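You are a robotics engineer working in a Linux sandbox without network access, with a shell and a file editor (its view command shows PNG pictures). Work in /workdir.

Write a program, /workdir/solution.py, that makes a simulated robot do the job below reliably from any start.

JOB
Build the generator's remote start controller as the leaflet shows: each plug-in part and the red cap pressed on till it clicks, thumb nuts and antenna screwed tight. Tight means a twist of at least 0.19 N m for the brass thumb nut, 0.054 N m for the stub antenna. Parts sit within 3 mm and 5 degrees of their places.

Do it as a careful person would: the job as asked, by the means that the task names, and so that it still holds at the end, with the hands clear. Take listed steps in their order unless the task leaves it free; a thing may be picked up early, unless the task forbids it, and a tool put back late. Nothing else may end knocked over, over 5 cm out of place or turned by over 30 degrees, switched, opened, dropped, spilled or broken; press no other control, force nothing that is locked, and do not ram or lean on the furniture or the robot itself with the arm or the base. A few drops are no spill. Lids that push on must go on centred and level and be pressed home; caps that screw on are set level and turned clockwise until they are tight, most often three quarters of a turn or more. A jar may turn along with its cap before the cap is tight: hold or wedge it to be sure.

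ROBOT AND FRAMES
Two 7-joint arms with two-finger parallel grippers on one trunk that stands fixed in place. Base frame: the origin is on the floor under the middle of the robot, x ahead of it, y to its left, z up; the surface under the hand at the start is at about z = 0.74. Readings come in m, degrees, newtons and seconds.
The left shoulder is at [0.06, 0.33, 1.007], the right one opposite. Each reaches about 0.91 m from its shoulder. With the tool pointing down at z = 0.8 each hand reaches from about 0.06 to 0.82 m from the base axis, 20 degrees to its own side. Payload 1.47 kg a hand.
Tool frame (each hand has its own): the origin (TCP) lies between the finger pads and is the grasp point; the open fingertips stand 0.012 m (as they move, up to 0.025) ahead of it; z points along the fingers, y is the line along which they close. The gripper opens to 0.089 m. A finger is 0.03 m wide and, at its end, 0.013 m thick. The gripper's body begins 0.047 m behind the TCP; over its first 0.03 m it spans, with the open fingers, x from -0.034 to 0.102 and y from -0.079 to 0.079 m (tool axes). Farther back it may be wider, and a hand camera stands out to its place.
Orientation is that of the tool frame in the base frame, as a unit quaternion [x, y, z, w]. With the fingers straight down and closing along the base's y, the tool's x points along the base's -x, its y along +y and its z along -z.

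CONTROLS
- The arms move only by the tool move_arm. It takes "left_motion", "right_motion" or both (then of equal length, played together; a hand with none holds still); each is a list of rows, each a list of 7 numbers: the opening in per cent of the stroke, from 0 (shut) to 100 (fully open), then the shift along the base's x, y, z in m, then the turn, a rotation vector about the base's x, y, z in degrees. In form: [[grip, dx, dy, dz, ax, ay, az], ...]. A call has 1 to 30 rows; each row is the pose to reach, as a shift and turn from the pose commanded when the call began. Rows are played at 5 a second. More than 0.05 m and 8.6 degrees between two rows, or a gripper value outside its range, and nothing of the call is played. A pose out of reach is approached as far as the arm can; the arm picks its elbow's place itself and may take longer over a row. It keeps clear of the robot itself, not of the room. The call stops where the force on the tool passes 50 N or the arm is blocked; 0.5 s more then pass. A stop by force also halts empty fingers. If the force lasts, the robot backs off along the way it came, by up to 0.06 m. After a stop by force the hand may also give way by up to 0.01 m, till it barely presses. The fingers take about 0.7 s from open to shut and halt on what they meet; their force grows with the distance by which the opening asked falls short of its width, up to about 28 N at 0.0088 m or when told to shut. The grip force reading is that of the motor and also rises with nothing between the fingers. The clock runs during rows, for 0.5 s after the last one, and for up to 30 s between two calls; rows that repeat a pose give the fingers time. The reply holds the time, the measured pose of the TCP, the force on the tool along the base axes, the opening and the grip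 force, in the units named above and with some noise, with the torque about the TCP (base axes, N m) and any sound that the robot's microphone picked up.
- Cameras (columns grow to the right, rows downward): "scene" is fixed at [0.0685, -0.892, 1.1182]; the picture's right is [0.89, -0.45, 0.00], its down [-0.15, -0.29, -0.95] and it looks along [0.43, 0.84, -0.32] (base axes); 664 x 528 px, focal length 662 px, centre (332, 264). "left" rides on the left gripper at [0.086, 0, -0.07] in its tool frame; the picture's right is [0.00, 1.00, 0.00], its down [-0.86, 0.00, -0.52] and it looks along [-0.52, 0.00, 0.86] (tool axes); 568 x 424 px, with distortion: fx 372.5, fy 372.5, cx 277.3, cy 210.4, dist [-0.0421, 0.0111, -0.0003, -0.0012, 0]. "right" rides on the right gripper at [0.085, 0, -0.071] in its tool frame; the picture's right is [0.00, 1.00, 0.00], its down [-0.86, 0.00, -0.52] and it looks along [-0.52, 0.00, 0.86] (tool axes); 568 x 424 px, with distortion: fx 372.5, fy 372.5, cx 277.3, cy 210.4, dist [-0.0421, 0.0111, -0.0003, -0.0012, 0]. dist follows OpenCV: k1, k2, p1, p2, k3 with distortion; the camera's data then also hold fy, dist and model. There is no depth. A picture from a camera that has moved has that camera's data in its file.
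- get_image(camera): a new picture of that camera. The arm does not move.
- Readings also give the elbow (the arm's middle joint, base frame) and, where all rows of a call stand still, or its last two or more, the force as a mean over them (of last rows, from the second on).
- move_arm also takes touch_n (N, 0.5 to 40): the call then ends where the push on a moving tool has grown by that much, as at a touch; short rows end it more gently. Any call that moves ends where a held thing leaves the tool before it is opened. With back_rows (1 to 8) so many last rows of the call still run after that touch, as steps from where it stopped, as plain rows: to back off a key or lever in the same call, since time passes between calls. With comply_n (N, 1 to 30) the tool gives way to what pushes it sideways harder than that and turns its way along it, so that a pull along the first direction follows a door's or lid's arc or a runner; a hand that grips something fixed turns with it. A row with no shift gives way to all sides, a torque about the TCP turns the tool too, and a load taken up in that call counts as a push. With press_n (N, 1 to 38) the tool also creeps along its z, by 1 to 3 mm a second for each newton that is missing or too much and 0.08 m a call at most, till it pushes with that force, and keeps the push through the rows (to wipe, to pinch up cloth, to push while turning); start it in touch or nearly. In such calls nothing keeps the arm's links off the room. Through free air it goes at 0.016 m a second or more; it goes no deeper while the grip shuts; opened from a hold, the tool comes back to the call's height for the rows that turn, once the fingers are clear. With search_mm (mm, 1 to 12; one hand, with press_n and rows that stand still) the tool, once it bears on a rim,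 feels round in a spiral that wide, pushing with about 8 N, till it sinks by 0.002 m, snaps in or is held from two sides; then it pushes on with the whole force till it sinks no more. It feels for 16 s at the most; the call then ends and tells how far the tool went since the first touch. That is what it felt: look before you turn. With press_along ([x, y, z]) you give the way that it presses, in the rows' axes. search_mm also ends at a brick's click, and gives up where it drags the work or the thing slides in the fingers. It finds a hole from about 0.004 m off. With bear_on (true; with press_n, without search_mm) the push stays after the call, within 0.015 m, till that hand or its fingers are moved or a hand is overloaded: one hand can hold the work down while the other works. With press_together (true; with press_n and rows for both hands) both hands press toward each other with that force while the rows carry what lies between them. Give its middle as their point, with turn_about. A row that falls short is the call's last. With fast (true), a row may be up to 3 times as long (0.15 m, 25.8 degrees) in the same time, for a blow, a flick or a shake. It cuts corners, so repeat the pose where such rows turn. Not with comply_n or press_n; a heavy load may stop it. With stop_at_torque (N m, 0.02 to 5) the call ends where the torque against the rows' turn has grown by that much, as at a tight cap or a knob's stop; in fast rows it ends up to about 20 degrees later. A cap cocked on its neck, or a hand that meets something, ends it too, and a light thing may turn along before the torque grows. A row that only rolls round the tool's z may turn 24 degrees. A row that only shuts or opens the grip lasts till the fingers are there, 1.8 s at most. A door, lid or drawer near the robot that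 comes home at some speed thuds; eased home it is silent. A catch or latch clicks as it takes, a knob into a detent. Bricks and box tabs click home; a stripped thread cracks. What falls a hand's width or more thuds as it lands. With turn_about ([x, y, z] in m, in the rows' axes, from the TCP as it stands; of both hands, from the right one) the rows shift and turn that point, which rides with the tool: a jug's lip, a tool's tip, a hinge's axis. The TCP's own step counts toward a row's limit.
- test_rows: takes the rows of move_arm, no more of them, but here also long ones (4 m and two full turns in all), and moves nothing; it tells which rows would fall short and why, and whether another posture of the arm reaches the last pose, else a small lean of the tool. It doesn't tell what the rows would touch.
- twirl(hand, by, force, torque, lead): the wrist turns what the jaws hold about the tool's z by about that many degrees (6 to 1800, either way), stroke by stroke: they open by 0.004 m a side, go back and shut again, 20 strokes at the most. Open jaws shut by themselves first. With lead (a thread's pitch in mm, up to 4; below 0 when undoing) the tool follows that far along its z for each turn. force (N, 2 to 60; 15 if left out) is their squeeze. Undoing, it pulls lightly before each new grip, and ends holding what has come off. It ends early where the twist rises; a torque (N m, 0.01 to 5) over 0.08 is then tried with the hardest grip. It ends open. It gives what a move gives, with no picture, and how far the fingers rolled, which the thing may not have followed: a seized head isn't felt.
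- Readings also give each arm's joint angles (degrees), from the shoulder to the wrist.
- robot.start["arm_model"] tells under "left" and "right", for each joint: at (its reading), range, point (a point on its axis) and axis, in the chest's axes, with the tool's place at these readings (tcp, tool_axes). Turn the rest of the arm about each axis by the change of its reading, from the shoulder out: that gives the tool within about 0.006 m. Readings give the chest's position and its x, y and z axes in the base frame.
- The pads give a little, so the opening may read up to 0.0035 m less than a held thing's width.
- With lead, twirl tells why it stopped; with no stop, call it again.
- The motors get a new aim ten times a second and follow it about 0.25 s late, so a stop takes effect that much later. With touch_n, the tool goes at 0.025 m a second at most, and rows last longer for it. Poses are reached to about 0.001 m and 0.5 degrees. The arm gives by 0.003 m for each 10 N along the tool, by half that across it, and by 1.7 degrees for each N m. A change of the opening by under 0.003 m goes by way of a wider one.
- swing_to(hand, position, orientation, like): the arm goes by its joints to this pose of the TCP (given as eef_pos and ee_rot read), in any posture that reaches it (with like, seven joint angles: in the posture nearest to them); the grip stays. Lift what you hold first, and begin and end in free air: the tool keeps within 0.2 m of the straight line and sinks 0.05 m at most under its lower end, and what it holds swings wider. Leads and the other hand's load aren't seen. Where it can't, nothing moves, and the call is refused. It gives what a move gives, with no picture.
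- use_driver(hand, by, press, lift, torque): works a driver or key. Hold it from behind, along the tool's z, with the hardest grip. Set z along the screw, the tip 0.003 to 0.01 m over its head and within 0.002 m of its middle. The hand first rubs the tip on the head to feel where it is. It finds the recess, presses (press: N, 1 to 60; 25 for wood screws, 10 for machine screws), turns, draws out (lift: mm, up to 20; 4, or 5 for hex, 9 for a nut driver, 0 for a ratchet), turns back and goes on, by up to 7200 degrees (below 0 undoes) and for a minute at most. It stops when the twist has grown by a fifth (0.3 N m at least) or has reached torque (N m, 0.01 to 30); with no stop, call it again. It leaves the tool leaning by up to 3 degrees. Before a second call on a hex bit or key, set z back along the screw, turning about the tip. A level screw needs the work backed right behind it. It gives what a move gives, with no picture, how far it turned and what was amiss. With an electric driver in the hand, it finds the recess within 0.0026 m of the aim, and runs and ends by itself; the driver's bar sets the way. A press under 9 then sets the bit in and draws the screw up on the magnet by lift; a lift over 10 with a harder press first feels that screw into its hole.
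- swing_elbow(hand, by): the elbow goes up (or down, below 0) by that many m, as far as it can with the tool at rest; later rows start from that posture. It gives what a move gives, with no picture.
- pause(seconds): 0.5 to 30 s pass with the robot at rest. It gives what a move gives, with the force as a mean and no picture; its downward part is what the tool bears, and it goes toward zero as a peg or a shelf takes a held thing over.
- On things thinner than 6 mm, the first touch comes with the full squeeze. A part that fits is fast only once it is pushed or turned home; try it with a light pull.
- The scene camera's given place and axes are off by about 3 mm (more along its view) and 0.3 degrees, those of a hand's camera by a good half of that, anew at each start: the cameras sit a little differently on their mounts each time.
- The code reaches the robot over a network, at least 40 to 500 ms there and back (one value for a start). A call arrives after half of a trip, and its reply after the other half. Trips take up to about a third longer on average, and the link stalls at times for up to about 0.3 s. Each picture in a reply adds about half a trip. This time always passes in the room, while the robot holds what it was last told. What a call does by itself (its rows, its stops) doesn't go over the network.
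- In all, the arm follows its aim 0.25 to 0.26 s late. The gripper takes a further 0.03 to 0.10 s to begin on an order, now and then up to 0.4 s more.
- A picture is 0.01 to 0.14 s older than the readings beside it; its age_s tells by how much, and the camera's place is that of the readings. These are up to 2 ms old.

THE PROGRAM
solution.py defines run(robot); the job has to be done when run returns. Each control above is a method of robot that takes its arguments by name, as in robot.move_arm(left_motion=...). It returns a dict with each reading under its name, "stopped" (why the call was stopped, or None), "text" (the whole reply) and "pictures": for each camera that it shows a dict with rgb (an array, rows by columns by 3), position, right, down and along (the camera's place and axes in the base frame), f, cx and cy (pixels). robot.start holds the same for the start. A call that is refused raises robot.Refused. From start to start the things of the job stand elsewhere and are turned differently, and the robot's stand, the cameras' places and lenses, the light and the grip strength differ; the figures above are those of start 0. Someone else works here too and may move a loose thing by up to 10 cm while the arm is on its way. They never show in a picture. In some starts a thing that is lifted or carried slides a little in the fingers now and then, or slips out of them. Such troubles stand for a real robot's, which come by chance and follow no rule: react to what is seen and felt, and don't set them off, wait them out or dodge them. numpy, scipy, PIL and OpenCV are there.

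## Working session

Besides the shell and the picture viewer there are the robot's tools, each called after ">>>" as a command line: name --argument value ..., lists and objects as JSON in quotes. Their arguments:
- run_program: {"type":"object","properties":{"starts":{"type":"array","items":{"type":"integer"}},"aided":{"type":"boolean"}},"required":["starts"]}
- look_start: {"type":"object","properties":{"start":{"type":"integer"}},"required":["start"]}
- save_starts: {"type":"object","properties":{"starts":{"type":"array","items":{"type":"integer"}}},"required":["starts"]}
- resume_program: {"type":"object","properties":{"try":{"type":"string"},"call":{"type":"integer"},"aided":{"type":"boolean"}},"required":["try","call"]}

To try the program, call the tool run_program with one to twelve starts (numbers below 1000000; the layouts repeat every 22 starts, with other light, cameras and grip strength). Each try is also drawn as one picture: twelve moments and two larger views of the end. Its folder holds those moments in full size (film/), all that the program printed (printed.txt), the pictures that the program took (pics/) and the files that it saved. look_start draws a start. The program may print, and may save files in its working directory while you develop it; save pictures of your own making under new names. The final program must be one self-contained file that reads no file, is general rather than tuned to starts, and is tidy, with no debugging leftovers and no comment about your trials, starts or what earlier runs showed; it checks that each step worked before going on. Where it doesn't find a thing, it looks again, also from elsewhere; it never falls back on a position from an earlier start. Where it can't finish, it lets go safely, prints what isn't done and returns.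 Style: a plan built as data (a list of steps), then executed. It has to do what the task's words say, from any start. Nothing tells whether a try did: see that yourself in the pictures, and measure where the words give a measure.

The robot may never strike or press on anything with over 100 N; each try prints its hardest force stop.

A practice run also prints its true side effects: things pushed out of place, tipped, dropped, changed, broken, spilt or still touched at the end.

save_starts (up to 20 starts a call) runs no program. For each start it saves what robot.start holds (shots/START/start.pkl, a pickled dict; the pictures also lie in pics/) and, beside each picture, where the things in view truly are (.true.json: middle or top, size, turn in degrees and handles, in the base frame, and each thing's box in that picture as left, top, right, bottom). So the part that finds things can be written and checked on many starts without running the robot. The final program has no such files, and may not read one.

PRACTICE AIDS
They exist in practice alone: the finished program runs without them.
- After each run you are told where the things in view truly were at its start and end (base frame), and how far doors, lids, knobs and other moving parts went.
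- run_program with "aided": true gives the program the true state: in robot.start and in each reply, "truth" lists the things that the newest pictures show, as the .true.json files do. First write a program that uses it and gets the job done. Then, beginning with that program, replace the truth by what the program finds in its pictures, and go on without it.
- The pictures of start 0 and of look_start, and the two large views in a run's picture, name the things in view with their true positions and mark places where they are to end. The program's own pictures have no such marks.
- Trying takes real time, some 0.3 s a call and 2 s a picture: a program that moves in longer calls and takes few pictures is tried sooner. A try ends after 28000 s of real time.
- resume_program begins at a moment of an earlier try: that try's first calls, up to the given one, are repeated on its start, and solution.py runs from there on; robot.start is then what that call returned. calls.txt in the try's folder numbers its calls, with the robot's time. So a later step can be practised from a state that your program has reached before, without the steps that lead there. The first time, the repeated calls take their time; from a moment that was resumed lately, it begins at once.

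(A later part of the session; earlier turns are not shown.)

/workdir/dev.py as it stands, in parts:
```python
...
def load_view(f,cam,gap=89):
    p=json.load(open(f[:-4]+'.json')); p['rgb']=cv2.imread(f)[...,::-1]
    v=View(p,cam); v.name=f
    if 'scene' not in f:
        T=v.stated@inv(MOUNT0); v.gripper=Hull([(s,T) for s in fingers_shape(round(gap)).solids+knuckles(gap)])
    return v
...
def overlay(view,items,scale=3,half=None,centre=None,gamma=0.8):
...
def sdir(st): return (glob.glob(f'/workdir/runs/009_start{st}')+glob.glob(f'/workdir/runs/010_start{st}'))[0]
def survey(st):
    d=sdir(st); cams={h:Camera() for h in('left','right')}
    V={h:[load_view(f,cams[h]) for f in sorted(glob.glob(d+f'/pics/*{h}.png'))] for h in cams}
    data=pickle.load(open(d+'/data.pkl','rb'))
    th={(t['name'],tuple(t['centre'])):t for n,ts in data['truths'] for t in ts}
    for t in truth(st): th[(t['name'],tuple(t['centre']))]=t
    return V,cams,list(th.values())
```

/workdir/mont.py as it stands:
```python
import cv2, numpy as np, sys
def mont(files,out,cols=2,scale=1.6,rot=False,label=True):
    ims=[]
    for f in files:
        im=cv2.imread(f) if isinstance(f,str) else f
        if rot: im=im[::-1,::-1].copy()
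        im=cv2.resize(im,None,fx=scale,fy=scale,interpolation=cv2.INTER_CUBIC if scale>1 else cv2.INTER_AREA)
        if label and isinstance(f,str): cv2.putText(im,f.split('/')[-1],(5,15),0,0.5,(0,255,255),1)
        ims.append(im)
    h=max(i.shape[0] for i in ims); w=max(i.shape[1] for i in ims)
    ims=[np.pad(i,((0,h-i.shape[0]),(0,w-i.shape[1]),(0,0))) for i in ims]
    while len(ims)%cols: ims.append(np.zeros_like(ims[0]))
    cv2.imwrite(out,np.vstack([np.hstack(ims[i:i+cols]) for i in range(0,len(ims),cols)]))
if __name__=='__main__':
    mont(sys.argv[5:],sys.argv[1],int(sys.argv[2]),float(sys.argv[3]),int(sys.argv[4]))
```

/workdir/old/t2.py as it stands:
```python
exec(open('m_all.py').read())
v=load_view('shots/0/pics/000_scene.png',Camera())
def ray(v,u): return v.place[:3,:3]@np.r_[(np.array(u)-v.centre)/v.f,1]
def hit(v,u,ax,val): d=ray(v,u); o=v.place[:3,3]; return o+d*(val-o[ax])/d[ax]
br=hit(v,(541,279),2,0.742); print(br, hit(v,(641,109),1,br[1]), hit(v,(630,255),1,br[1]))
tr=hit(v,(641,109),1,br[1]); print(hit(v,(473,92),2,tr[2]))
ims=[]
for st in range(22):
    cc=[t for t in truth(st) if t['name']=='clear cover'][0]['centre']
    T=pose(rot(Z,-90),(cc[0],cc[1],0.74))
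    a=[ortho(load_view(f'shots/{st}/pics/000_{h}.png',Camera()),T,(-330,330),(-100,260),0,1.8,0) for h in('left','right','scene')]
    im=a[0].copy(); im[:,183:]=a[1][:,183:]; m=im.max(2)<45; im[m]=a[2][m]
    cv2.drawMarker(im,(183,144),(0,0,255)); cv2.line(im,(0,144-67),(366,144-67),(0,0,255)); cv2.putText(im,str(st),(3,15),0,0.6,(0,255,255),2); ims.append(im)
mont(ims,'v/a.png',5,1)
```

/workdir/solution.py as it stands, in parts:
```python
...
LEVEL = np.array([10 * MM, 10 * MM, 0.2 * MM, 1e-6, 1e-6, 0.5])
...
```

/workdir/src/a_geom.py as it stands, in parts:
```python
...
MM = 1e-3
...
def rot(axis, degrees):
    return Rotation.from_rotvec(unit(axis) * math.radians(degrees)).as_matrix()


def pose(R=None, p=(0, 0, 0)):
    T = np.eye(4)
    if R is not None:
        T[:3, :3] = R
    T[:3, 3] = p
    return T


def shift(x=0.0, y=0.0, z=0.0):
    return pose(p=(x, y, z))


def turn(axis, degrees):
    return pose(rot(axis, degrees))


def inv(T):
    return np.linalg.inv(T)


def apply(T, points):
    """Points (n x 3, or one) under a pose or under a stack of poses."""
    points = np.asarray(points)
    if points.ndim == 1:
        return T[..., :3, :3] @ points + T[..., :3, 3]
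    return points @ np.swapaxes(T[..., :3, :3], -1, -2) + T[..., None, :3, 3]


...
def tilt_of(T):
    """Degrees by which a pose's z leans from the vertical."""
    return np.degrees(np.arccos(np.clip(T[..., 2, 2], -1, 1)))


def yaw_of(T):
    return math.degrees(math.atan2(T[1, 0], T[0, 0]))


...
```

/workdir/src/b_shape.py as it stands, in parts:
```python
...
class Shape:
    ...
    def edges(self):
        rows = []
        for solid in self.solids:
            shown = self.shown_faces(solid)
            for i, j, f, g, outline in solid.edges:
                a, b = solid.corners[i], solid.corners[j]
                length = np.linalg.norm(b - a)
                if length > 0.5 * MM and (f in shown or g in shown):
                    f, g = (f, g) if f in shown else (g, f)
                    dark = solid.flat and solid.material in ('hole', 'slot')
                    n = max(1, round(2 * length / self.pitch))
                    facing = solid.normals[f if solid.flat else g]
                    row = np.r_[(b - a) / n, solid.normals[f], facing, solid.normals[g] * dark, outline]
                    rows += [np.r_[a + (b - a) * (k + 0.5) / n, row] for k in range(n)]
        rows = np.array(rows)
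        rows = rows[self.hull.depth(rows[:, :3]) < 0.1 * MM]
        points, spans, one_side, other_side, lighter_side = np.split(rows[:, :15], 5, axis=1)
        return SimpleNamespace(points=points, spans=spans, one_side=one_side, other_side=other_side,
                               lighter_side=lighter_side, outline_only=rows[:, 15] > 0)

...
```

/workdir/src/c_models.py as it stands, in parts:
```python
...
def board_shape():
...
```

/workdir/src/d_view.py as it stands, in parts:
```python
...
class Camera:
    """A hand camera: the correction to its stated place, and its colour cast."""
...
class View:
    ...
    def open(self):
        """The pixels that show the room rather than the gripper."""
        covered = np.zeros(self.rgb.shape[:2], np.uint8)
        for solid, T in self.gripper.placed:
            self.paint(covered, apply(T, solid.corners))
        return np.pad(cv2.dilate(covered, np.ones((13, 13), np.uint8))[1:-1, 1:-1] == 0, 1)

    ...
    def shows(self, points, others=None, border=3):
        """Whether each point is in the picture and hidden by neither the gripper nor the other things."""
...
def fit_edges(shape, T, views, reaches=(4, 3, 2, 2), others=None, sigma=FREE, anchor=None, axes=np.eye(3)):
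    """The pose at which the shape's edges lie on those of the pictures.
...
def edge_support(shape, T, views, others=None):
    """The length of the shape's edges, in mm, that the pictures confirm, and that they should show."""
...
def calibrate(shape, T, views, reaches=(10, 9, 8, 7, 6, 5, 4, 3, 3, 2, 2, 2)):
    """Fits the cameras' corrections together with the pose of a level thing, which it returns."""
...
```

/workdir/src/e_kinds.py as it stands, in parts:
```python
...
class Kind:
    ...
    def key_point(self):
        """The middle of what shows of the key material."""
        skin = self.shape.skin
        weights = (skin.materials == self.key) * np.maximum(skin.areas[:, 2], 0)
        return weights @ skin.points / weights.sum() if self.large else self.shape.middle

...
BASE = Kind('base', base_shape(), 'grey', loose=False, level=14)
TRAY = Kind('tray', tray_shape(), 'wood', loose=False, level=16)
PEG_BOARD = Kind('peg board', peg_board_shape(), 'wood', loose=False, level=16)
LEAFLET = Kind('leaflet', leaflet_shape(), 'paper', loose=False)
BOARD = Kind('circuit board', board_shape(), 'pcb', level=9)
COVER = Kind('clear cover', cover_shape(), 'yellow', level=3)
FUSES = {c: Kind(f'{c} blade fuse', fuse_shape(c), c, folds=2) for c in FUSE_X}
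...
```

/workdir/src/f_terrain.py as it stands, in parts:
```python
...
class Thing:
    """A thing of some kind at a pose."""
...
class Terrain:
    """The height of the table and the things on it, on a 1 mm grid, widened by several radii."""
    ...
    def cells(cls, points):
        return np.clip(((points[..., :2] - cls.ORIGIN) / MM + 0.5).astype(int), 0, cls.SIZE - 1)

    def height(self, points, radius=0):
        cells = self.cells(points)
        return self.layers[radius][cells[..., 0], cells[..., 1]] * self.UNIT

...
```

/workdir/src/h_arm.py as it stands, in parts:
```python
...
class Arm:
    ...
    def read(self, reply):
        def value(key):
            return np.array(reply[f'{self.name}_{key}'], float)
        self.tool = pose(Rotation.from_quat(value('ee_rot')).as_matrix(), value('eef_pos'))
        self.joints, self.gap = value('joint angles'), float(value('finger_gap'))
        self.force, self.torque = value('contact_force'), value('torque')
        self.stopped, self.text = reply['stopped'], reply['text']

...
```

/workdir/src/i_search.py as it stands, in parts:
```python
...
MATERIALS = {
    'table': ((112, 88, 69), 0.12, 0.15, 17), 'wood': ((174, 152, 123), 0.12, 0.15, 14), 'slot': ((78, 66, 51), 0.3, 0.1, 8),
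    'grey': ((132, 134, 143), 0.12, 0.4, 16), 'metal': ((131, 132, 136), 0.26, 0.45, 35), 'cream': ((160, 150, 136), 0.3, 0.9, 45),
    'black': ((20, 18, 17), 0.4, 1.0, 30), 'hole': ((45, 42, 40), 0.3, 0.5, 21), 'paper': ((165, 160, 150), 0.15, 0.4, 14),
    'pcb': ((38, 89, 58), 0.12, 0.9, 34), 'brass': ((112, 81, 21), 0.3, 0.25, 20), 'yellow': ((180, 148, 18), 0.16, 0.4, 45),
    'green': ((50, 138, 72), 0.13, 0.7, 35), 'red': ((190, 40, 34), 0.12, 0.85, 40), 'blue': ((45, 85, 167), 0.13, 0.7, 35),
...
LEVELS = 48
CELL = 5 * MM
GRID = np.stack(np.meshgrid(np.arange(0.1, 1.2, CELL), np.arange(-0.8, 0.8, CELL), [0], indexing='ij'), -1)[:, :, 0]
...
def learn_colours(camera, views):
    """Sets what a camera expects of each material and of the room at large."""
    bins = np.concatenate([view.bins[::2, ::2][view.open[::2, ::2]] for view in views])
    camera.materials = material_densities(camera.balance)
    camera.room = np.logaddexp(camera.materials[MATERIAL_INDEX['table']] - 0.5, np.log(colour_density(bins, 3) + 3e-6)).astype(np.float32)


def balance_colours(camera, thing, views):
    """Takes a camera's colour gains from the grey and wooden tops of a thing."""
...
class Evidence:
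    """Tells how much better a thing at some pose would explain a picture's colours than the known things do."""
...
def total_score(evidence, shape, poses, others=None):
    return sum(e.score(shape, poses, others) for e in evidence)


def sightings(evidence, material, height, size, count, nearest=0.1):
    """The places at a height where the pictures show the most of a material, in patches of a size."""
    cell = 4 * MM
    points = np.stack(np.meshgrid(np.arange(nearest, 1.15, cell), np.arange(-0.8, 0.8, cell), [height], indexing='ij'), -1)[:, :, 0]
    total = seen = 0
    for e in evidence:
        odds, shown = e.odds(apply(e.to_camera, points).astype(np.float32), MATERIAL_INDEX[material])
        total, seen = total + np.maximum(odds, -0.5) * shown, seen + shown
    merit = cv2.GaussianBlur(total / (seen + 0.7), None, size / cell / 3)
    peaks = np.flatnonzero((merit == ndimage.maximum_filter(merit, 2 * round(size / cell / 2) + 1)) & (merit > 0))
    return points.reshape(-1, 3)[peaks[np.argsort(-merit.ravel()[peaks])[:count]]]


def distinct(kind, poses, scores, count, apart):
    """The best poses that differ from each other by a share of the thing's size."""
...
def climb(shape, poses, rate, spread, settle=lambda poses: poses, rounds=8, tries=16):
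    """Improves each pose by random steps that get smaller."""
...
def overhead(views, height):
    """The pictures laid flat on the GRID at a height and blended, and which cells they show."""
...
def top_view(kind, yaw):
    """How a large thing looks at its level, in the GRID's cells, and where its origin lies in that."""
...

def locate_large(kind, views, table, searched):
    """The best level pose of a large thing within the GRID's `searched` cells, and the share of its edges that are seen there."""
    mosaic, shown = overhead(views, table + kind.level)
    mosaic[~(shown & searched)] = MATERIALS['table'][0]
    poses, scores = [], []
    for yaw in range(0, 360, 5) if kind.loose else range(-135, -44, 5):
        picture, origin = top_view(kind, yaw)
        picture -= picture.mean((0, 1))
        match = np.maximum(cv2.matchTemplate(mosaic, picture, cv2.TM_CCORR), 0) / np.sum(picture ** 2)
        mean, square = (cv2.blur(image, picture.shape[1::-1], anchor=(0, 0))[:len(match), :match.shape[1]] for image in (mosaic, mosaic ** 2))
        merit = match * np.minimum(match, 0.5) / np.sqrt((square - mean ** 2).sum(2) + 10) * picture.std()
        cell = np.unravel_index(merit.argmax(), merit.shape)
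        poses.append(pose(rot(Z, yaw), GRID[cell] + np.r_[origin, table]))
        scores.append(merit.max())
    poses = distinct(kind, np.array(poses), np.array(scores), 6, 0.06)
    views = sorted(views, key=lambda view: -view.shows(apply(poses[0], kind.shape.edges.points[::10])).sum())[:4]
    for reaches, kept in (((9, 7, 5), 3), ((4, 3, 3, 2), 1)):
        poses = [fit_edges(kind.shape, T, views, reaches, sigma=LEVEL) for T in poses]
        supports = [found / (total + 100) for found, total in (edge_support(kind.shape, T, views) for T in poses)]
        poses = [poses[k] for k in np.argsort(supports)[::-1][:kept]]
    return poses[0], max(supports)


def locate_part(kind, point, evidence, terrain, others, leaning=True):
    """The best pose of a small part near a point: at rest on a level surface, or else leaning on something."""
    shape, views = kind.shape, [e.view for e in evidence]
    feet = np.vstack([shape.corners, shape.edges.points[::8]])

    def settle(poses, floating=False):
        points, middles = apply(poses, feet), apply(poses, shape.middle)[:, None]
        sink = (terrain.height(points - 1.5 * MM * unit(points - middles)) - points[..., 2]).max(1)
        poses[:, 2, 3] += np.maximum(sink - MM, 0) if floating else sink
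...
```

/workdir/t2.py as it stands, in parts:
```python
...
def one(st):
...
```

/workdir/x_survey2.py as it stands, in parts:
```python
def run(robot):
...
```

```bash
cd /workdir && cat > t3.py <<'E'
src=open('t2.py').read().split('with Pool')[0]
exec(src)
import cProfile,pstats
cProfile.run('one(16)','/tmp/p'); pstats.Stats('/tmp/p').sort_stats('cumtime').print_stats(22)
E
python3 t3.py 2>&1 | cut -c1-150 | tail -32
```

```text
Mon Dec 21 10:26:10 2026    /tmp/p

         1014961 function calls (1014819 primitive calls) in 18.586 seconds

   Ordered by: cumulative time
   List reduced from 446 to 22 due to restriction <22>

   ncalls  tottime  percall  cumtime  percall filename:lineno(function)
        1    0.000    0.000   18.586   18.586 {built-in method builtins.exec}
        1    0.000    0.000   18.586   18.586 <string>:1(<module>)
        1    0.005    0.005   18.586   18.586 <string>:3(one)
        6    0.183    0.031   16.630    2.772 /workdir/src/i_search.py:171(locate_large)
      220    8.884    0.040    8.884    0.040 {matchTemplate}
     1001    1.017    0.001    6.229    0.006 /workdir/src/d_view.py:82(edge_matches)
       54    0.032    0.001    4.243    0.079 /workdir/src/d_view.py:130(fit_edges)
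     2101    1.070    0.001    2.457    0.001 /workdir/src/b_shape.py:89(hides)
     1001    0.149    0.000    2.296    0.002 /workdir/src/b_shape.py:174(edges_seen)
        2    0.014    0.007    1.210    0.605 /workdir/src/d_view.py:161(calibrate)
        7    0.377    0.054    1.159    0.166 /workdir/src/i_search.py:150(overhead)
    33069    1.131    0.000    1.131    0.000 {method 'reduce' of 'numpy.ufunc' objects}
     4553    1.094    0.000    1.094    0.000 {method 'reduceat' of 'numpy.ufunc' objects}
       56    0.006    0.000    1.069    0.019 /workdir/src/d_view.py:149(edge_support)
       66    0.000    0.000    0.997    0.015 /workdir/src/i_search.py:189(<genexpr>)
      981    0.074    0.000    0.900    0.001 {built-in method builtins.sum}
     3924    0.318    0.000    0.826    0.000 /workdir/src/d_view.py:101(<genexpr>)
     1100    0.038    0.000    0.742    0.001 /workdir/src/d_view.py:67(shows)
     4260    0.513    0.000    0.604    0.000 /workdir/src/d_view.py:52(pixels)
     3157    0.009    0.000    0.596    0.000 /workdir/src/d_view.py:77(sample)
     3157    0.510    0.000    0.510    0.000 {remap}
      220    0.083    0.000    0.486    0.002 /workdir/src/i_search.py:160(top_view)
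```

```bash
cd /workdir && python3 - <<'E'
s=open('src/i_search.py').read()
a=s.index('def locate_large'); b=s.index('def locate_part')
s=s[:a]+'''def best_level_fit(kind, poses, views):
    """Of some rough level poses of a large thing, the one whose edges fit best, and the share of them that are seen."""
    views = sorted(views, key=lambda view: -view.shows(apply(poses[0], kind.shape.edges.points[::10])).sum())[:4]
    for reaches, kept in (((9, 7, 5), 2), ((4, 3, 3, 2), 1)):
        poses = [fit_edges(kind.shape, T, views, reaches, sigma=LEVEL) for T in poses]
        supports = [found / (total + 100) for found, total in (edge_support(kind.shape, T, views) for T in poses)]
        poses = [poses[k] for k in np.argsort(supports)[::-1][:kept]]
    return poses[0], max(supports)


def locate_fixture(kind, views, table, searched):
    """Finds a thing that faces the robot by its look from above, within the GRID's `searched` cells."""
    mosaic, shown = overhead(views, table + kind.level)
    mosaic[~(shown & searched)] = MATERIALS['table'][0]
    poses, scores = [], []
    for yaw in range(-130, -49, 4):
        picture, origin = top_view(kind, yaw)
        picture -= picture.mean((0, 1))
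        match = np.maximum(cv2.matchTemplate(mosaic, picture, cv2.TM_CCORR), 0) / np.sum(picture ** 2)
        mean, square = (cv2.blur(image, picture.shape[1::-1], anchor=(0, 0))[:len(match), :match.shape[1]] for image in (mosaic, mosaic ** 2))
        merit = match * np.minimum(match, 0.5) / np.sqrt((square - mean ** 2).sum(2) + 10) * picture.std()
        cell = np.unravel_index(merit.argmax(), merit.shape)
        poses.append(pose(rot(Z, yaw), GRID[cell] + np.r_[origin, table]))
        scores.append(merit.max())
    return best_level_fit(kind, distinct(kind, np.array(poses), np.array(scores), 5, 0.05), views)


def locate_large(kind, evidence, table):
    """Finds a large loose thing that lies level on the table, by its colours."""
    def rate(trials):
        return total_score(evidence, kind.shape, trials)[0]

    points = sightings(evidence, kind.key, table + kind.key_point[2], 0.04 if kind is COVER else 0.12, 4)
    poses = np.array([shift(*point) @ turn(Z, yaw) @ shift(*-kind.key_point) for point in points for yaw in range(0, 360, 6)])
    if not len(poses):
        return None, 0
    poses, scores = climb(kind.shape, distinct(kind, poses, rate(poses), 6, 0.3), rate, np.r_[10 * MM, 10 * MM, 0, 0, 0, 0.06])
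    return best_level_fit(kind, distinct(kind, poses, scores, 3, 0.1), [e.view for e in evidence])


'''+s[b:]
s=s.replace('''    cell = 4 * MM
    points = np.stack(np.meshgrid(np.arange(nearest, 1.15, cell), np.arange(-0.8, 0.8, cell), [height], indexing='ij'), -1)[:, :, 0]
''','''    points = GRID + height * Z
''').replace('size, count, nearest=0.1)','size, count)').replace('size / cell','size / CELL').replace('CELL = 5 * MM','CELL = 4 * MM')
open('src/i_search.py','w').write(s)
s=open('src/e_kinds.py').read()
s=s.replace("'yellow', level=3","'yellow'").replace("'pcb', level=9","'pcb'")
open('src/e_kinds.py','w').write(s)
E
cat > t2.py <<'E'
exec(open('dev.py').read())
from multiprocessing import Pool
def one(st):
    V,cams,th=survey(st); o=[]
    t0=time.time()
    T,s=locate_fixture(BASE,[V['right'][0],V['left'][0],V['right'][4]],0.74,GRID[...,0]>0)
    r={}; o+=[st,round(s,2)]
    for h in ('right','left'):
        T=calibrate(BASE.shape,T,V[h][1:5]); a,b=edge_support(BASE.shape,T,V[h][1:5])
        balance_colours(cams[h],Thing(BASE,T),V[h][1:5]); learn_colours(cams[h],V[h])
        r[h]=(T,cams[h].fix,cams[h].balance); o+=[round(a/b,2)]
    things=[Thing(BASE,T)]
    views=[v for h in V for v in (V[h][0],*V[h][5:])]
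    ev=[Evidence(v,things) for v in views]
    for k in (BOARD,COVER):
        P,s=locate_large(k,ev,0.7408); things.append(Thing(k,P))
        t=[t for t in th if t['name']==k.name][0]; o+=['| err',((things[-1].centre-t['centre'])*1e3).round()[:2],round((yaw_of(P)-t['yaw']+180)%360-180,1),round(s,2)]
    L=apply(inv(T),GRID); on=(abs(L[...,0])<0.61)&(L[...,1]>-0.13)
    for k in (LEAFLET,TRAY,PEG_BOARD):
        free=on&(Terrain(0.74,things).height(GRID,5)<0.742)
        P,s=locate_fixture(k,views,0.7408,free); things.append(Thing(k,P))
        if k is LEAFLET:
            Q=apply(inv(P),GRID); on&=(Q[...,1]<0)|(abs(Q[...,0])>0.3)
        rel=inv(T)@P
        o+=['|',k.name[:4],(rel[:2,3]*1e3).round(),round(yaw_of(rel)),round(s,2)]
    print(*o,round(time.time()-t0),flush=True)
    r['things']=[(t.name,t.T) for t in things]
    return r
with Pool(2) as p: out=p.map(one,range(22),1)
pickle.dump(out,open('cal.pkl','wb'))
E
time python3 t2.py
```

```text
1 0.64 0.7 0.63 | err [-8. 41.] 2.5 0.2 | err [1. 1.] -0.1 0.5 | leaf [ -2. 359.] 7 0.21 | tray [325.  15.] 0 0.72 | peg  [-301.  145.] -6 0.66 18
0 0.56 0.68 0.7 | err [ 0. -0.] -179.6 0.44 | err [-0. -0.] 0.1 0.54 | leaf [ 15. 364.] 6 0.29 | tray [325.  15.] 0 0.72 | peg  [-321.  145.] 2 0.66 19
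2 0.67 0.72 0.7 | err [ 2. 45.] -0.9 0.31 | err [2. 0.] -0.2 0.56 | leaf [ 35. 343.] 1 0.61 | tray [325.  17.] 1 0.8 | peg  [-375.  137.] -2 0.58 17
3 0.57 0.73 0.68 | err [-16.  28.] 15.4 0.17 | err [0. 1.] 0.5 0.52 | leaf [  2. 348.] 0 0.56 | tray [325.  16.] 0 0.83 | peg  [-331.  164.] 10 0.63 19
4 0.52 0.7 0.65 | err [-1. 44.] -0.3 0.33 | err [ 0. -0.] -0.1 0.55 | leaf [ 23. 318.] -2 0.32 | tray [330.   3.] 1 0.8 | peg  [-370.  156.] 8 0.61 21
5 0.64 0.71 0.74 | err [ 1. -1.] -0.5 0.68 | err [ 1. -0.] 0.1 0.61 | leaf [  5. 341.] 2 0.62 | tray [325.  16.] 0 0.85 | peg  [-329.  151.] 0 0.64 19
6 0.58 0.69 0.73 | err [-8. 42.] 0.1 0.34 | err [ 1. -0.] 0.0 0.61 | leaf [  2. 344.] 0 0.66 | tray [325.  15.] 0 0.76 | peg  [-325.  149.] 0 0.74 21
7 0.58 0.7 0.7 | err [ 0. -1.] -0.2 0.75 | err [ 1. -0.] 0.1 0.57 | leaf [-62. 327.] -1 0.73 | tray [325.  14.] 0 0.8 | peg  [-302.  139.] -5 0.65 21
8 0.54 0.61 0.69 | err [-3.  1.] -177.7 0.33 | err [1. 1.] 0.5 0.57 | leaf [ 19. 337.] -3 0.46 | tray [325.  14.] 0 0.77 | peg  [-359.  183.] 3 0.68 17
9 0.6 0.73 0.71 | err [-0.  1.] -0.0 0.79 | err [-0.  0.] -0.2 0.64 | leaf [ -2. 346.] 0 0.67 | tray [325.  15.] 0 0.87 | peg  [-325.  150.] 0 0.64 17
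10 0.55 0.69 0.63 | err [ 2. 45.] 0.4 0.31 | err [1. 0.] 0.3 0.56 | leaf [  7. 360.] 4 0.3 | tray [325.  16.] 0 0.82 | peg  [-368.  158.] -1 0.59 15
11 0.55 0.71 0.69 | err [-6. 43.] 0.0 0.34 | err [-0. -1.] -0.3 0.59 | leaf [-11. 343.] 3 0.3 | tray [325.  15.] 0 0.81 | peg  [-328.  159.] 13 0.62 15
12 0.51 0.68 0.66 | err [ 1. -1.] -0.3 0.49 | err [ 1. -1.] -0.9 0.52 | leaf [  2. 345.] 0 0.49 | tray [325.  18.] 0 0.79 | peg  [-327.  147.] 0 0.46 15
13 0.6 0.71 0.65 | err [-10.  38.] 5.8 0.17 | err [0. 0.] -0.2 0.55 | leaf [  2. 345.] 0 0.69 | tray [325.  14.] 0 0.82 | peg  [-345.  163.] -3 0.56 16
14 0.67 0.7 0.73 | err [ 1. -0.] -0.1 0.71 | err [ 1. -1.] 0.2 0.58 | leaf [ -4. 344.] 0 0.56 | tray [325.  16.] 0 0.84 | peg  [-344.  182.] -7 0.62 16
15 0.49 0.72 0.71 | err [-12.  36.] 4.8 0.21 | err [ 1. -0.] 0.6 0.62 | leaf [  3. 348.] 3 0.45 | tray [325.  15.] 0 0.84 | peg  [-295.  226.] 18 0.71 16
16 0.48 0.71 0.71 | err [-0. -0.] 0.0 0.69 | err [-0.  0.] 0.2 0.53 | leaf [-15. 341.] 3 0.3 | tray [324.  16.] 0 0.86 | peg  [-358.  188.] 22 0.58 15
17 0.56 0.69 0.71 | err [41.  7.] 0.6 0.29 | err [0. 0.] 0.1 0.56 | leaf [ 40. 332.] 3 0.64 | tray [325.  17.] 0 0.77 | peg  [-319.  156.] 1 0.63 15
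18 0.53 0.67 0.67 | err [-1. -1.] 0.5 0.71 | err [-0. -0.] 0.2 0.55 | leaf [  0. 337.] 4 0.24 | tray [325.  14.] 0 0.81 | peg  [-366.  128.] -1 0.58 16
19 0.61 0.69 0.68 | err [-12.  35.] 3.8 0.16 | err [-0. -0.] 0.5 0.49 | leaf [ 15. 341.] -1 0.62 | tray [324.  16.] 0 0.79 | peg  [-337.  147.] 9 0.57 16
20 0.62 0.68 0.71 | err [-1.  6.] 0.3 0.4 | err [ 1. -0.] 0.2 0.61 | leaf [-21. 341.] -3 0.5 | tray [326.  16.] 0 0.82 | peg  [-330.  136.] 4 0.66 16
21 0.55 0.72 0.72 | err [-1. -0.] 0.2 0.79 | err [0. 0.] -0.0 0.58 | leaf [ 28. 388.] 16 0.23 | tray [326.  43.] -1 0.75 | peg  [-325.  224.] -24 0.7 16
real	3m14.057s
user	6m17.524s
sys	0m4.136s
```

```bash
cd /workdir && cat > t3.py <<'E'
exec(open('dev.py').read())
C=pickle.load(open('cal.pkl','rb'))
ims=[]
for st in (1,21,7):
    V,cams,th=survey(st)
    for h in cams: cams[h].fix=C[st][h][1]
    T=dict(C[st]['things'])['leaflet']
    views=[v for h in V for v in (V[h][0],*V[h][5:])]
    views=sorted(views,key=lambda view:-view.shows(apply(T,LEAFLET.shape.edges.points[::10])).sum())[:2]
    sc=load_view(sdir(st)+'/pics/000_scene.png',Camera())
    for v in views: ims.append(overlay(v,[(LEAFLET.shape,T)],1))
    ims.append(cv2.resize(overlay(sc,[(LEAFLET.shape,T)],1)[::-1,::-1],(568,424)))
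cv2.imwrite('v/a.png',np.vstack([np.hstack(ims[k:k+3]) for k in (0,3,6)]))
E
python3 t3.py
```

```text
(no output)
```

View /workdir/v/a.png

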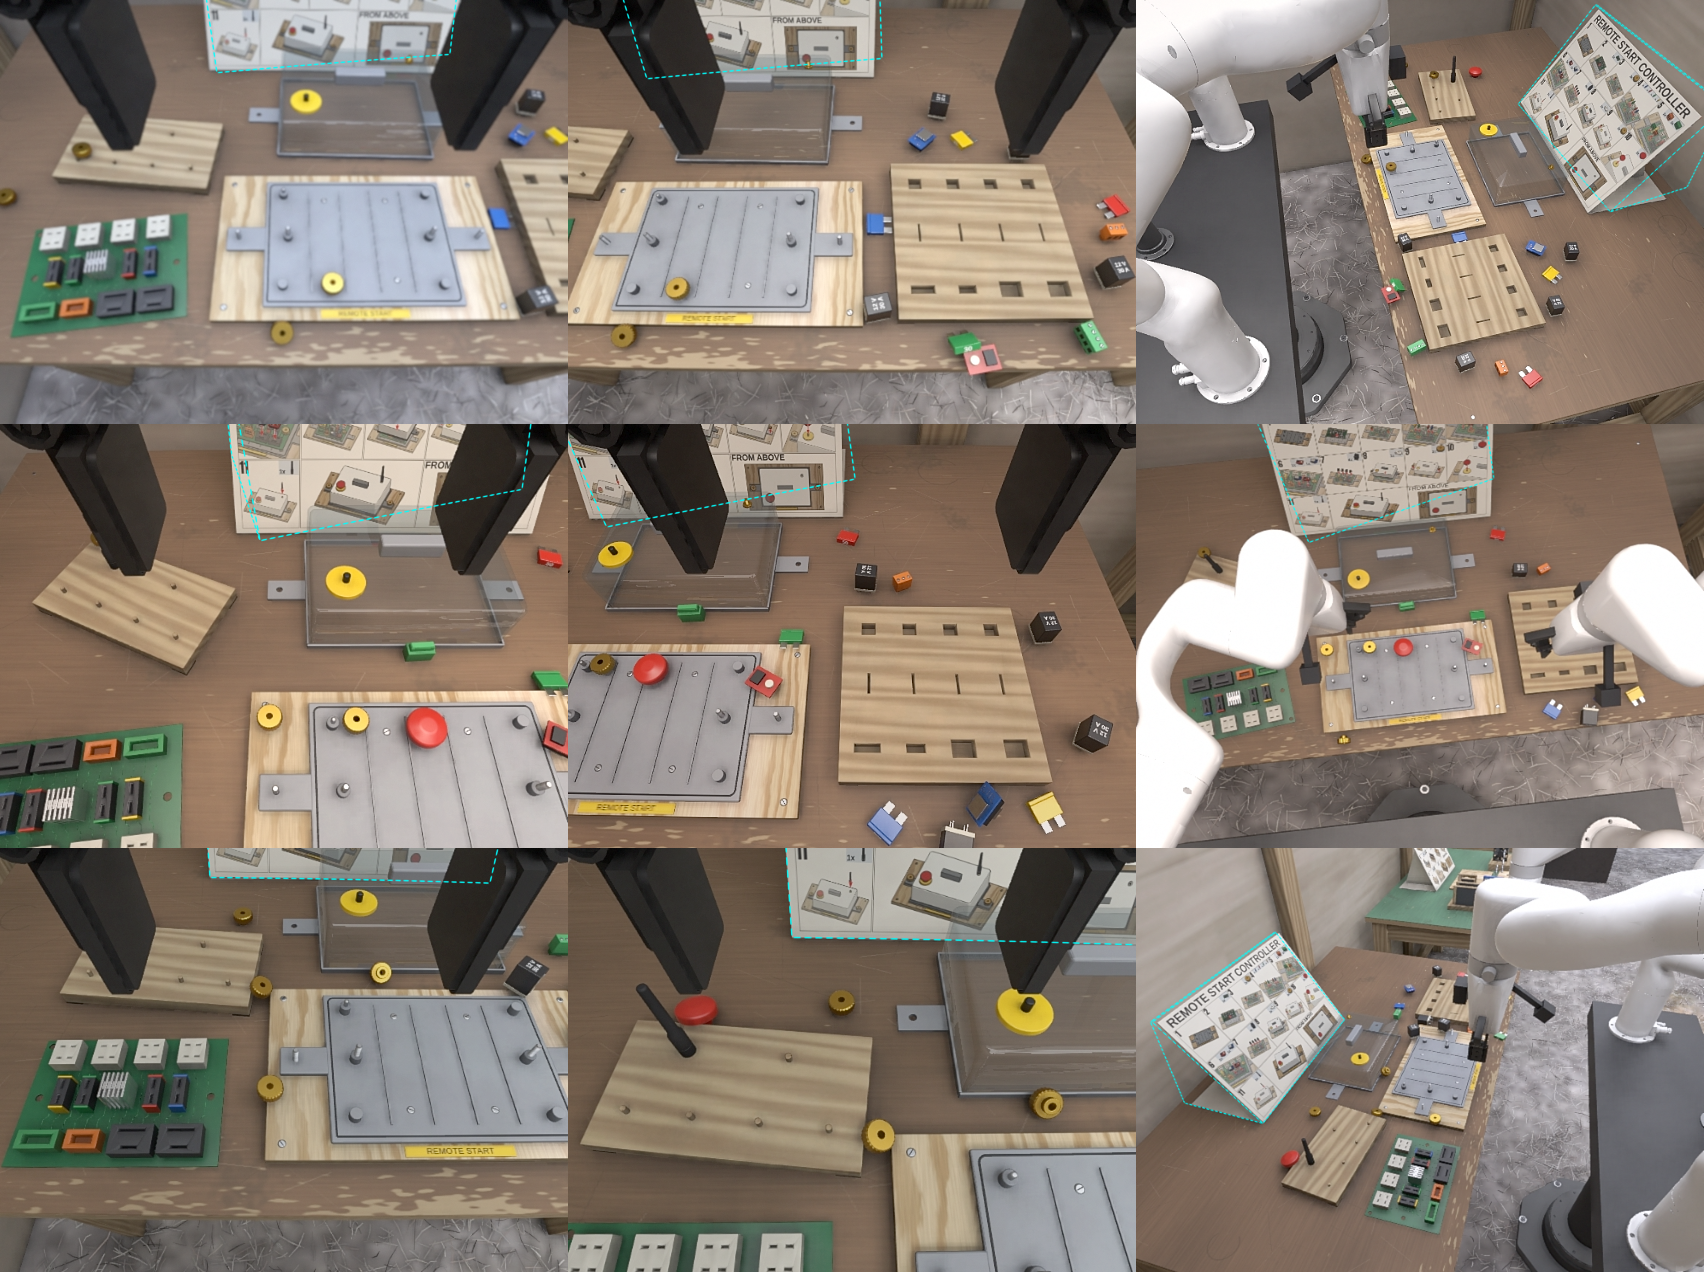

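```bash
cd /workdir && python3 - <<'E'
s=open('src/i_search.py').read()
a=s.index('def best_level_fit'); b=s.index('def locate_part')
s=s[:a]+'''def outline_matches(kind, views, table, searched):
    """Rough poses at which the GRID's `searched` cells look like a large thing from above."""
    mosaic, shown = overhead(views, table + kind.level)
    mosaic[~(shown & searched)] = MATERIALS['table'][0]
    poses, scores = [], []
    for yaw in range(0, 360, 5) if kind.loose else range(-130, -49, 4):
        picture, origin = top_view(kind, yaw)
        picture -= picture.mean((0, 1))
        match = np.maximum(cv2.matchTemplate(mosaic, picture, cv2.TM_CCORR), 0) / np.sum(picture ** 2)
        mean, square = (cv2.blur(image, picture.shape[1::-1], anchor=(0, 0))[:len(match), :match.shape[1]] for image in (mosaic, mosaic ** 2))
        merit = match * np.minimum(match, 0.5) / np.sqrt((square - mean ** 2).sum(2) + 10) * picture.std()
        cell = np.unravel_index(merit.argmax(), merit.shape)
        poses.append(pose(rot(Z, yaw), GRID[cell] + np.r_[origin, table]))
        scores.append(merit.max())
    return distinct(kind, np.array(poses), np.array(scores), 4, 0.05)


def locate_large(kind, evidence, table, searched):
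    """The level pose of a large thing that fits the pictures best, and the share of its edges that are seen there."""
    def rate(trials):
        return total_score(evidence, kind.shape, trials)[0]

    views = [e.view for e in evidence]
    if kind is COVER:
        points = sightings(evidence, kind.key, table + kind.key_point[2], 0.04, 4)
        poses = np.array([shift(*point) @ turn(Z, yaw) @ shift(*-kind.key_point) for point in points for yaw in range(0, 360, 6)])
        if not len(poses):
            return None, 0
        poses = distinct(kind, poses, rate(poses), 4, 0.3)
    else:
        poses = outline_matches(kind, views, table, searched)
    climbed = climb(kind.shape, poses, rate, np.r_[12 * MM, 12 * MM, 0, 0, 0, 0.08], rounds=10)
    poses = [*distinct(kind, *climbed, 2, 0.05), *poses]
    views = sorted(views, key=lambda view: -view.shows(apply(poses[0], kind.shape.edges.points[::10])).sum())[:4]
    for reaches, kept in (((8, 6, 4), 2), ((3, 3, 2), 1)):
        poses = [fit_edges(kind.shape, T, views, reaches, sigma=LEVEL) for T in poses]
        supports = [found / (total + 100) for found, total in (edge_support(kind.shape, T, views) for T in poses)]
        poses = [poses[k] for k in np.argsort(supports)[::-1][:kept]]
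    return poses[0], max(supports)


'''+s[b:]
open('src/i_search.py','w').write(s)
s=open('src/e_kinds.py').read()
s=s.replace("board_shape(), 'pcb'","board_shape(), 'pcb', level=9")
open('src/e_kinds.py','w').write(s)
s=open('t2.py').read()
s=s.replace("T,s=locate_fixture(BASE,[V['right'][0],V['left'][0],V['right'][4]],0.74","for h in V: learn_colours(cams[h],V[h][:1])\n    T,s=locate_large(BASE,[Evidence(v) for v in [V['right'][0],V['left'][0],V['right'][4]]],0.74")
s=s.replace("locate_large(k,ev,0.7408)","locate_large(k,ev,0.7408,on&(Terrain(0.74,things).height(GRID,5)<0.742))").replace("locate_fixture(k,views","locate_large(k,ev")
l="    L=apply(inv(T),GRID); on=(abs(L[...,0])<0.61)&(L[...,1]>-0.13)\n"
s=s.replace(l,'').replace("    for k in (BOARD,COVER):",l+"    for k in (BOARD,COVER):")
open('t2.py','w').write(s)
E
time python3 t2.py
```

```text
0 0.56 0.68 0.7 | err [ 0. -0.] 0.1 0.74 | err [-0. -0.] 0.1 0.54 | leaf [ 15. 366.] 6 0.27 | tray [325.  15.] 0 0.72 | peg  [-321.  145.] 2 0.66 30
1 0.64 0.7 0.63 | err [1. 0.] -0.5 0.63 | err [1. 1.] -0.1 0.5 | leaf [-10. 343.] 4 0.35 | tray [325.  15.] 0 0.72 | peg  [-301.  145.] -6 0.66 31
2 0.68 0.72 0.7 | err [0. 1.] -0.5 0.61 | err [2. 0.] -0.1 0.56 | leaf [ 35. 342.] 1 0.61 | tray [325.  17.] 1 0.8 | peg  [-375.  137.] -2 0.57 28
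3 0.57 0.73 0.68 | err [-1.  1.] 0.1 0.71 | err [1. 1.] 0.5 0.51 | leaf [  2. 348.] 0 0.56 | tray [325.  16.] 0 0.83 | peg  [-331.  164.] 10 0.63 29
4 0.52 0.7 0.65 | err [-1. -0.] -0.1 0.68 | err [0. 0.] -0.2 0.55 | leaf [ 30. 325.] 1 0.66 | tray [330.   3.] 1 0.8 | peg  [-370.  155.] 8 0.6 22
5 0.65 0.71 0.74 | err [ 1. -1.] -0.4 0.68 | err [ 1. -0.] -0.1 0.61 | leaf [  1. 341.] 2 0.6 | tray [325.  16.] 0 0.85 | peg  [-329.  151.] 0 0.64 22
6 0.58 0.69 0.73 | err [ 0. -1.] -0.2 0.78 | err [ 1. -0.] 0.0 0.61 | leaf [  2. 345.] 0 0.61 | tray [325.  15.] 0 0.76 | peg  [-325.  149.] 0 0.72 23
7 0.58 0.7 0.7 | err [ 0. -1.] -0.2 0.75 | err [ 1. -0.] 0.1 0.57 | leaf [-65. 324.] -3 0.34 | tray [325.  14.] 0 0.8 | peg  [-302.  139.] -5 0.64 23
8 0.54 0.61 0.69 | err [-1.  0.] 0.1 0.76 | err [1. 1.] 0.5 0.57 | leaf [ 16. 349.] -8 0.3 | tray [325.  14.] 0 0.77 | peg  [-359.  183.] 3 0.66 23
9 0.61 0.73 0.71 | err [-0.  1.] -0.0 0.79 | err [-0.  0.] -0.2 0.64 | leaf [  2. 345.] 0 0.68 | tray [325.  15.] 0 0.87 | peg  [-325.  150.] 0 0.64 22
11 0.56 0.71 0.69 | err [-0. -1.] 0.1 0.72 | err [-0. -1.] -0.3 0.59 | leaf [-10. 342.] 3 0.28 | tray [325.  15.] 0 0.81 | peg  [-328.  159.] 13 0.62 24
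10 0.55 0.69 0.63 | err [0. 1.] 0.4 0.64 | err [1. 0.] 0.3 0.56 | leaf [ 13. 345.] 1 0.31 | tray [325.  16.] 0 0.82 | peg  [-368.  158.] -1 0.58 27
12 0.55 0.68 0.66 | err [ 1. -1.] -0.1 0.49 | err [ 1. -1.] -0.8 0.52 | leaf [  2. 347.] 1 0.51 | tray [325.  18.] 0 0.79 | peg  [-327.  147.] 0 0.45 24
13 0.6 0.71 0.65 | err [-1.  1.] 0.2 0.63 | err [0. 0.] -0.2 0.55 | leaf [  2. 345.] 0 0.69 | tray [325.  14.] 0 0.82 | peg  [-345.  163.] -3 0.54 24
14 0.67 0.7 0.73 | err [ 1. -0.] -0.1 0.71 | err [ 0. -0.] 0.4 0.56 | leaf [ 13. 344.] 1 0.44 | tray [325.  16.] 0 0.84 | peg  [-344.  182.] -7 0.62 27
15 0.52 0.72 0.71 | err [-0. -0.] -0.5 0.76 | err [ 1. -0.] 0.5 0.61 | leaf [  2. 344.] 0 0.64 | tray [325.  15.] 0 0.84 | peg  [-295.  226.] 18 0.71 26
16 0.48 0.71 0.71 | err [ 0. -0.] -0.0 0.7 | err [-0.  0.] 0.2 0.53 | leaf [-15. 340.] 3 0.28 | tray [324.  16.] 0 0.86 | peg  [-357.  188.] 22 0.57 27
17 0.56 0.69 0.71 | err [-1.  0.] -0.2 0.68 | err [0. 0.] 0.1 0.56 | leaf [ 39. 332.] 3 0.67 | tray [325.  17.] 0 0.76 | peg  [-318.  156.] 1 0.62 26
19 0.62 0.69 0.68 | err [-0. -0.] 0.0 0.68 | err [-0.  0.] 0.6 0.49 | leaf [ 10. 342.] -2 0.64 | tray [324.  16.] 0 0.79 | peg  [-337.  147.] 9 0.57 27
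18 0.49 0.67 0.67 | err [-1. -1.] 0.5 0.71 | err [-0. -1.] 0.3 0.55 | leaf [  7. 344.] 1 0.59 | tray [325.  14.] 0 0.81 | peg  [-366.  128.] -1 0.63 29
20 0.62 0.68 0.71 | err [ 0. -0.] 0.3 0.74 | err [ 1. -0.] 0.2 0.61 | leaf [-20. 343.] -2 0.57 | tray [326.  16.] 0 0.82 | peg  [-329.  136.] 4 0.5 26
21 0.58 0.72 0.72 | err [-1. -0.] 0.2 0.79 | err [1. 0.] -0.2 0.57 | leaf [ 22. 352.] 9 0.23 | tray [326.  43.] -1 0.75 | peg  [-325.  224.] -24 0.7 26
real	4m47.756s
user	9m21.162s
sys	0m6.873s
```

```bash
cd /workdir && python3 - <<'E'
s=open('src/b_shape.py').read()
s=s.replace("""                    dark = solid.flat and solid.material in ('hole', 'slot')
""","""                    lighter = (solid.normals[g] * (solid.material in ('hole', 'slot'))
                               - (solid.normals[f] + solid.normals[g]) * (solid.material == 'paper'))
""").replace("solid.normals[g] * dark, outline]","lighter, outline]")
open('src/b_shape.py','w').write(s)
s=open('src/i_search.py').read()
s=s.replace("(((8, 6, 4), 2), ((3, 3, 2), 1))","(((20, 14, 8, 4) if kind is LEAFLET else (8, 6, 4), 2), ((3, 3, 2), 1))")
open('src/i_search.py','w').write(s)
E
cat > t3.py <<'E'
exec(open('dev.py').read())
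from multiprocessing import Pool
C=pickle.load(open('cal.pkl','rb'))
def one(st):
    V,cams,th=survey(st)
    for h in cams: cams[h].fix,cams[h].balance=C[st][h][1:]; learn_colours(cams[h],V[h])
    D=dict(C[st]['things']); T=D['base']
    things=[Thing(k,D[k.name]) for k in (BASE,BOARD,COVER)]
    views=[v for h in V for v in (V[h][0],*V[h][5:])]
    ev=[Evidence(v,things) for v in views]
    L=apply(inv(T),GRID); on=(abs(L[...,0])<0.61)&(L[...,1]>-0.13)
    free=on&(Terrain(0.74,things).height(GRID,5)<0.742)
    P,s=locate_large(LEAFLET,ev,0.7408,free); rel=inv(T)@P
    print(st,(rel[:2,3]*1e3).round(),round(yaw_of(rel)),round(s,2),flush=True)
    return P
with Pool(2) as p: out=p.map(one,range(22),1)
for st in range(22): C[st]['things']=[(n,out[st] if n=='leaflet' else T) for n,T in C[st]['things']]
pickle.dump(C,open('cal.pkl','wb'))
E
time python3 t3.py
```

```text
0 [  1. 346.] 0 0.59
1 [-13. 334.] -1 0.61
2 [ 35. 343.] 1 0.59
3 [ -1. 347.] 0 0.55
4 [ 25. 324.] 1 0.72
5 [  6. 341.] 2 0.62
6 [  2. 345.] 0 0.59
7 [-62. 327.] -1 0.68
8 [ 23. 331.] -1 0.71
9 [  2. 345.] 0 0.66
10 [ -2. 346.] 0 0.59
11 [-12. 346.] 0 0.61
12 [ -3. 346.] 1 0.54
13 [  2. 345.] 0 0.67
14 [  1. 344.] 0 0.61
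15 [  2. 344.] 0 0.64
16 [-17. 344.] 0 0.48
17 [ 39. 332.] 3 0.65
18 [ -1. 343.] 1 0.64
19 [ 10. 342.] -2 0.64
20 [-17. 342.] -2 0.64
21 [  2. 346.] 0 0.71
real	0m56.233s
user	1m43.375s
sys	0m4.148s
```

```bash
cd /workdir && cat > t3.py <<'E'
exec(open('dev.py').read())
import collections
D=collections.defaultdict(list)
for st in range(22):
    V,cams,th=survey(st)
    for t in th:
        n=t['name'].split(' ',1)[1] if 'fuse' in t['name'] else t['name']
        D[n].append((round(t['tilt']),round((t['centre'][2]-0.74)*1e3),st))
print(th[0])
for n,v in D.items():
    c=collections.Counter((a,b) for a,b,s in v)
    print(n,len(v),sorted(c.items()))
for k in PARTS: print(k.name,[(round(float(tilt_of(r))),(-r[2,:3]).round(2).tolist()) for r in k.rests])
E
python3 t3.py
```

```text
{'name': 'circuit board', 'centre': [0.432, 0.337, 0.755], 'size': [0.2, 0.14, 0.03], 'yaw': 97.0, 'tilt': 0, 'foot_top_z': [0.74, 0.77]}
circuit board 22 [((0, 15), 22)]
clear cover 22 [((0, 45), 22)]
cube relay 88 [((0, 20), 58), ((0, 32), 11), ((0, 33), 1), ((52, 18), 1), ((71, 18), 1), ((90, 11), 13), ((90, 14), 3)]
blade fuse 88 [((46, 12), 1), ((58, 9), 1), ((81, 10), 1), ((87, 4), 79), ((87, 10), 1), ((90, 13), 1), ((107, 9), 1), ((110, 10), 1), ((122, 13), 2)]
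green terminal block 22 [((0, 13), 16), ((0, 25), 1), ((62, 9), 1), ((90, 7), 3), ((180, 13), 1)]
orange terminal block 22 [((0, 13), 17), ((0, 25), 3), ((90, 7), 1), ((90, 11), 1)]
blue wireless module 22 [((0, 10), 14), ((0, 22), 2), ((38, 14), 1), ((49, 15), 1), ((57, 17), 1), ((64, 15), 2), ((79, 12), 1)]
red timer module 22 [((0, 10), 16), ((0, 22), 3), ((45, 14), 1), ((79, 12), 1), ((180, 11), 1)]
stub antenna 22 [((0, 60), 22)]
red mushroom cap 22 [((0, 12), 6), ((0, 24), 4), ((0, 30), 9), ((10, 32), 1), ((16, 15), 1), ((180, 12), 1)]
brass thumb nut 21 [((0, 7), 6), ((0, 19), 4), ((0, 25), 7), ((39, 22), 1), ((46, 11), 1), ((90, 12), 1), ((138, 14), 1)]
yellow blade fuse [(0, [-0.0, -0.0, -1.0]), (87, [1.0, -0.0, -0.06]), (90, [-0.0, -1.0, -0.0]), (180, [0.0, -0.0, 1.0])]
green blade fuse [(0, [-0.0, -0.0, -1.0]), (87, [1.0, -0.0, -0.06]), (90, [-0.0, -1.0, -0.0]), (180, [0.0, -0.0, 1.0])]
red blade fuse [(0, [-0.0, -0.0, -1.0]), (87, [1.0, -0.0, -0.06]), (90, [-0.0, -1.0, -0.0]), (180, [0.0, -0.0, 1.0])]
blue blade fuse [(0, [-0.0, -0.0, -1.0]), (87, [1.0, -0.0, -0.06]), (90, [-0.0, -1.0, -0.0]), (180, [0.0, -0.0, 1.0])]
green terminal block [(0, [-0.0, -0.0, -1.0]), (90, [0.0, -1.0, -0.0]), (90, [1.0, -0.0, -0.0]), (90, [-1.0, -0.0, -0.0]), (90, [0.0, 1.0, -0.0]), (180, [0.0, -0.0, 1.0])]
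orange terminal block [(0, [-0.0, -0.0, -1.0]), (90, [0.0, -1.0, -0.0]), (90, [1.0, -0.0, -0.0]), (90, [-1.0, -0.0, -0.0]), (90, [0.0, 1.0, -0.0]), (180, [0.0, -0.0, 1.0])]
blue wireless module [(0, [-0.0, -0.0, -1.0]), (39, [-0.6, -0.19, -0.78]), (39, [0.6, -0.19, -0.78]), (64, [-0.9, -0.0, -0.44]), (64, [0.9, -0.0, -0.44]), (78, [-0.0, -0.98, -0.21]), (78, [0.0, 0.98, -0.21]), (180, [0.0, -0.0, 1.0])]
red timer module [(0, [-0.0, -0.0, -1.0]), (39, [-0.6, -0.19, -0.78]), (39, [0.6, -0.19, -0.78]), (64, [-0.9, -0.0, -0.44]), (64, [0.9, -0.0, -0.44]), (78, [-0.0, -0.98, -0.21]), (78, [0.0, 0.98, -0.21]), (180, [0.0, -0.0, 1.0])]
cube relay [(0, [-0.0, -0.0, -1.0]), (90, [-0.0, -1.0, -0.0]), (90, [1.0, -0.0, -0.0]), (180, [0.0, -0.0, 1.0])]
brass thumb nut [(0, [-0.0, -0.0, -1.0]), (90, [0.99, -0.13, 0.0]), (180, [0.0, -0.0, 1.0])]
red mushroom cap [(0, [-0.0, -0.0, -1.0]), (54, [-0.49, 0.64, -0.59]), (90, [0.61, 0.79, -0.0]), (180, [0.0, -0.0, 1.0])]
stub antenna [(0, [-0.0, -0.0, -1.0]), (93, [0.79, -0.61, 0.05]), (180, [0.0, -0.0, 1.0])]
```

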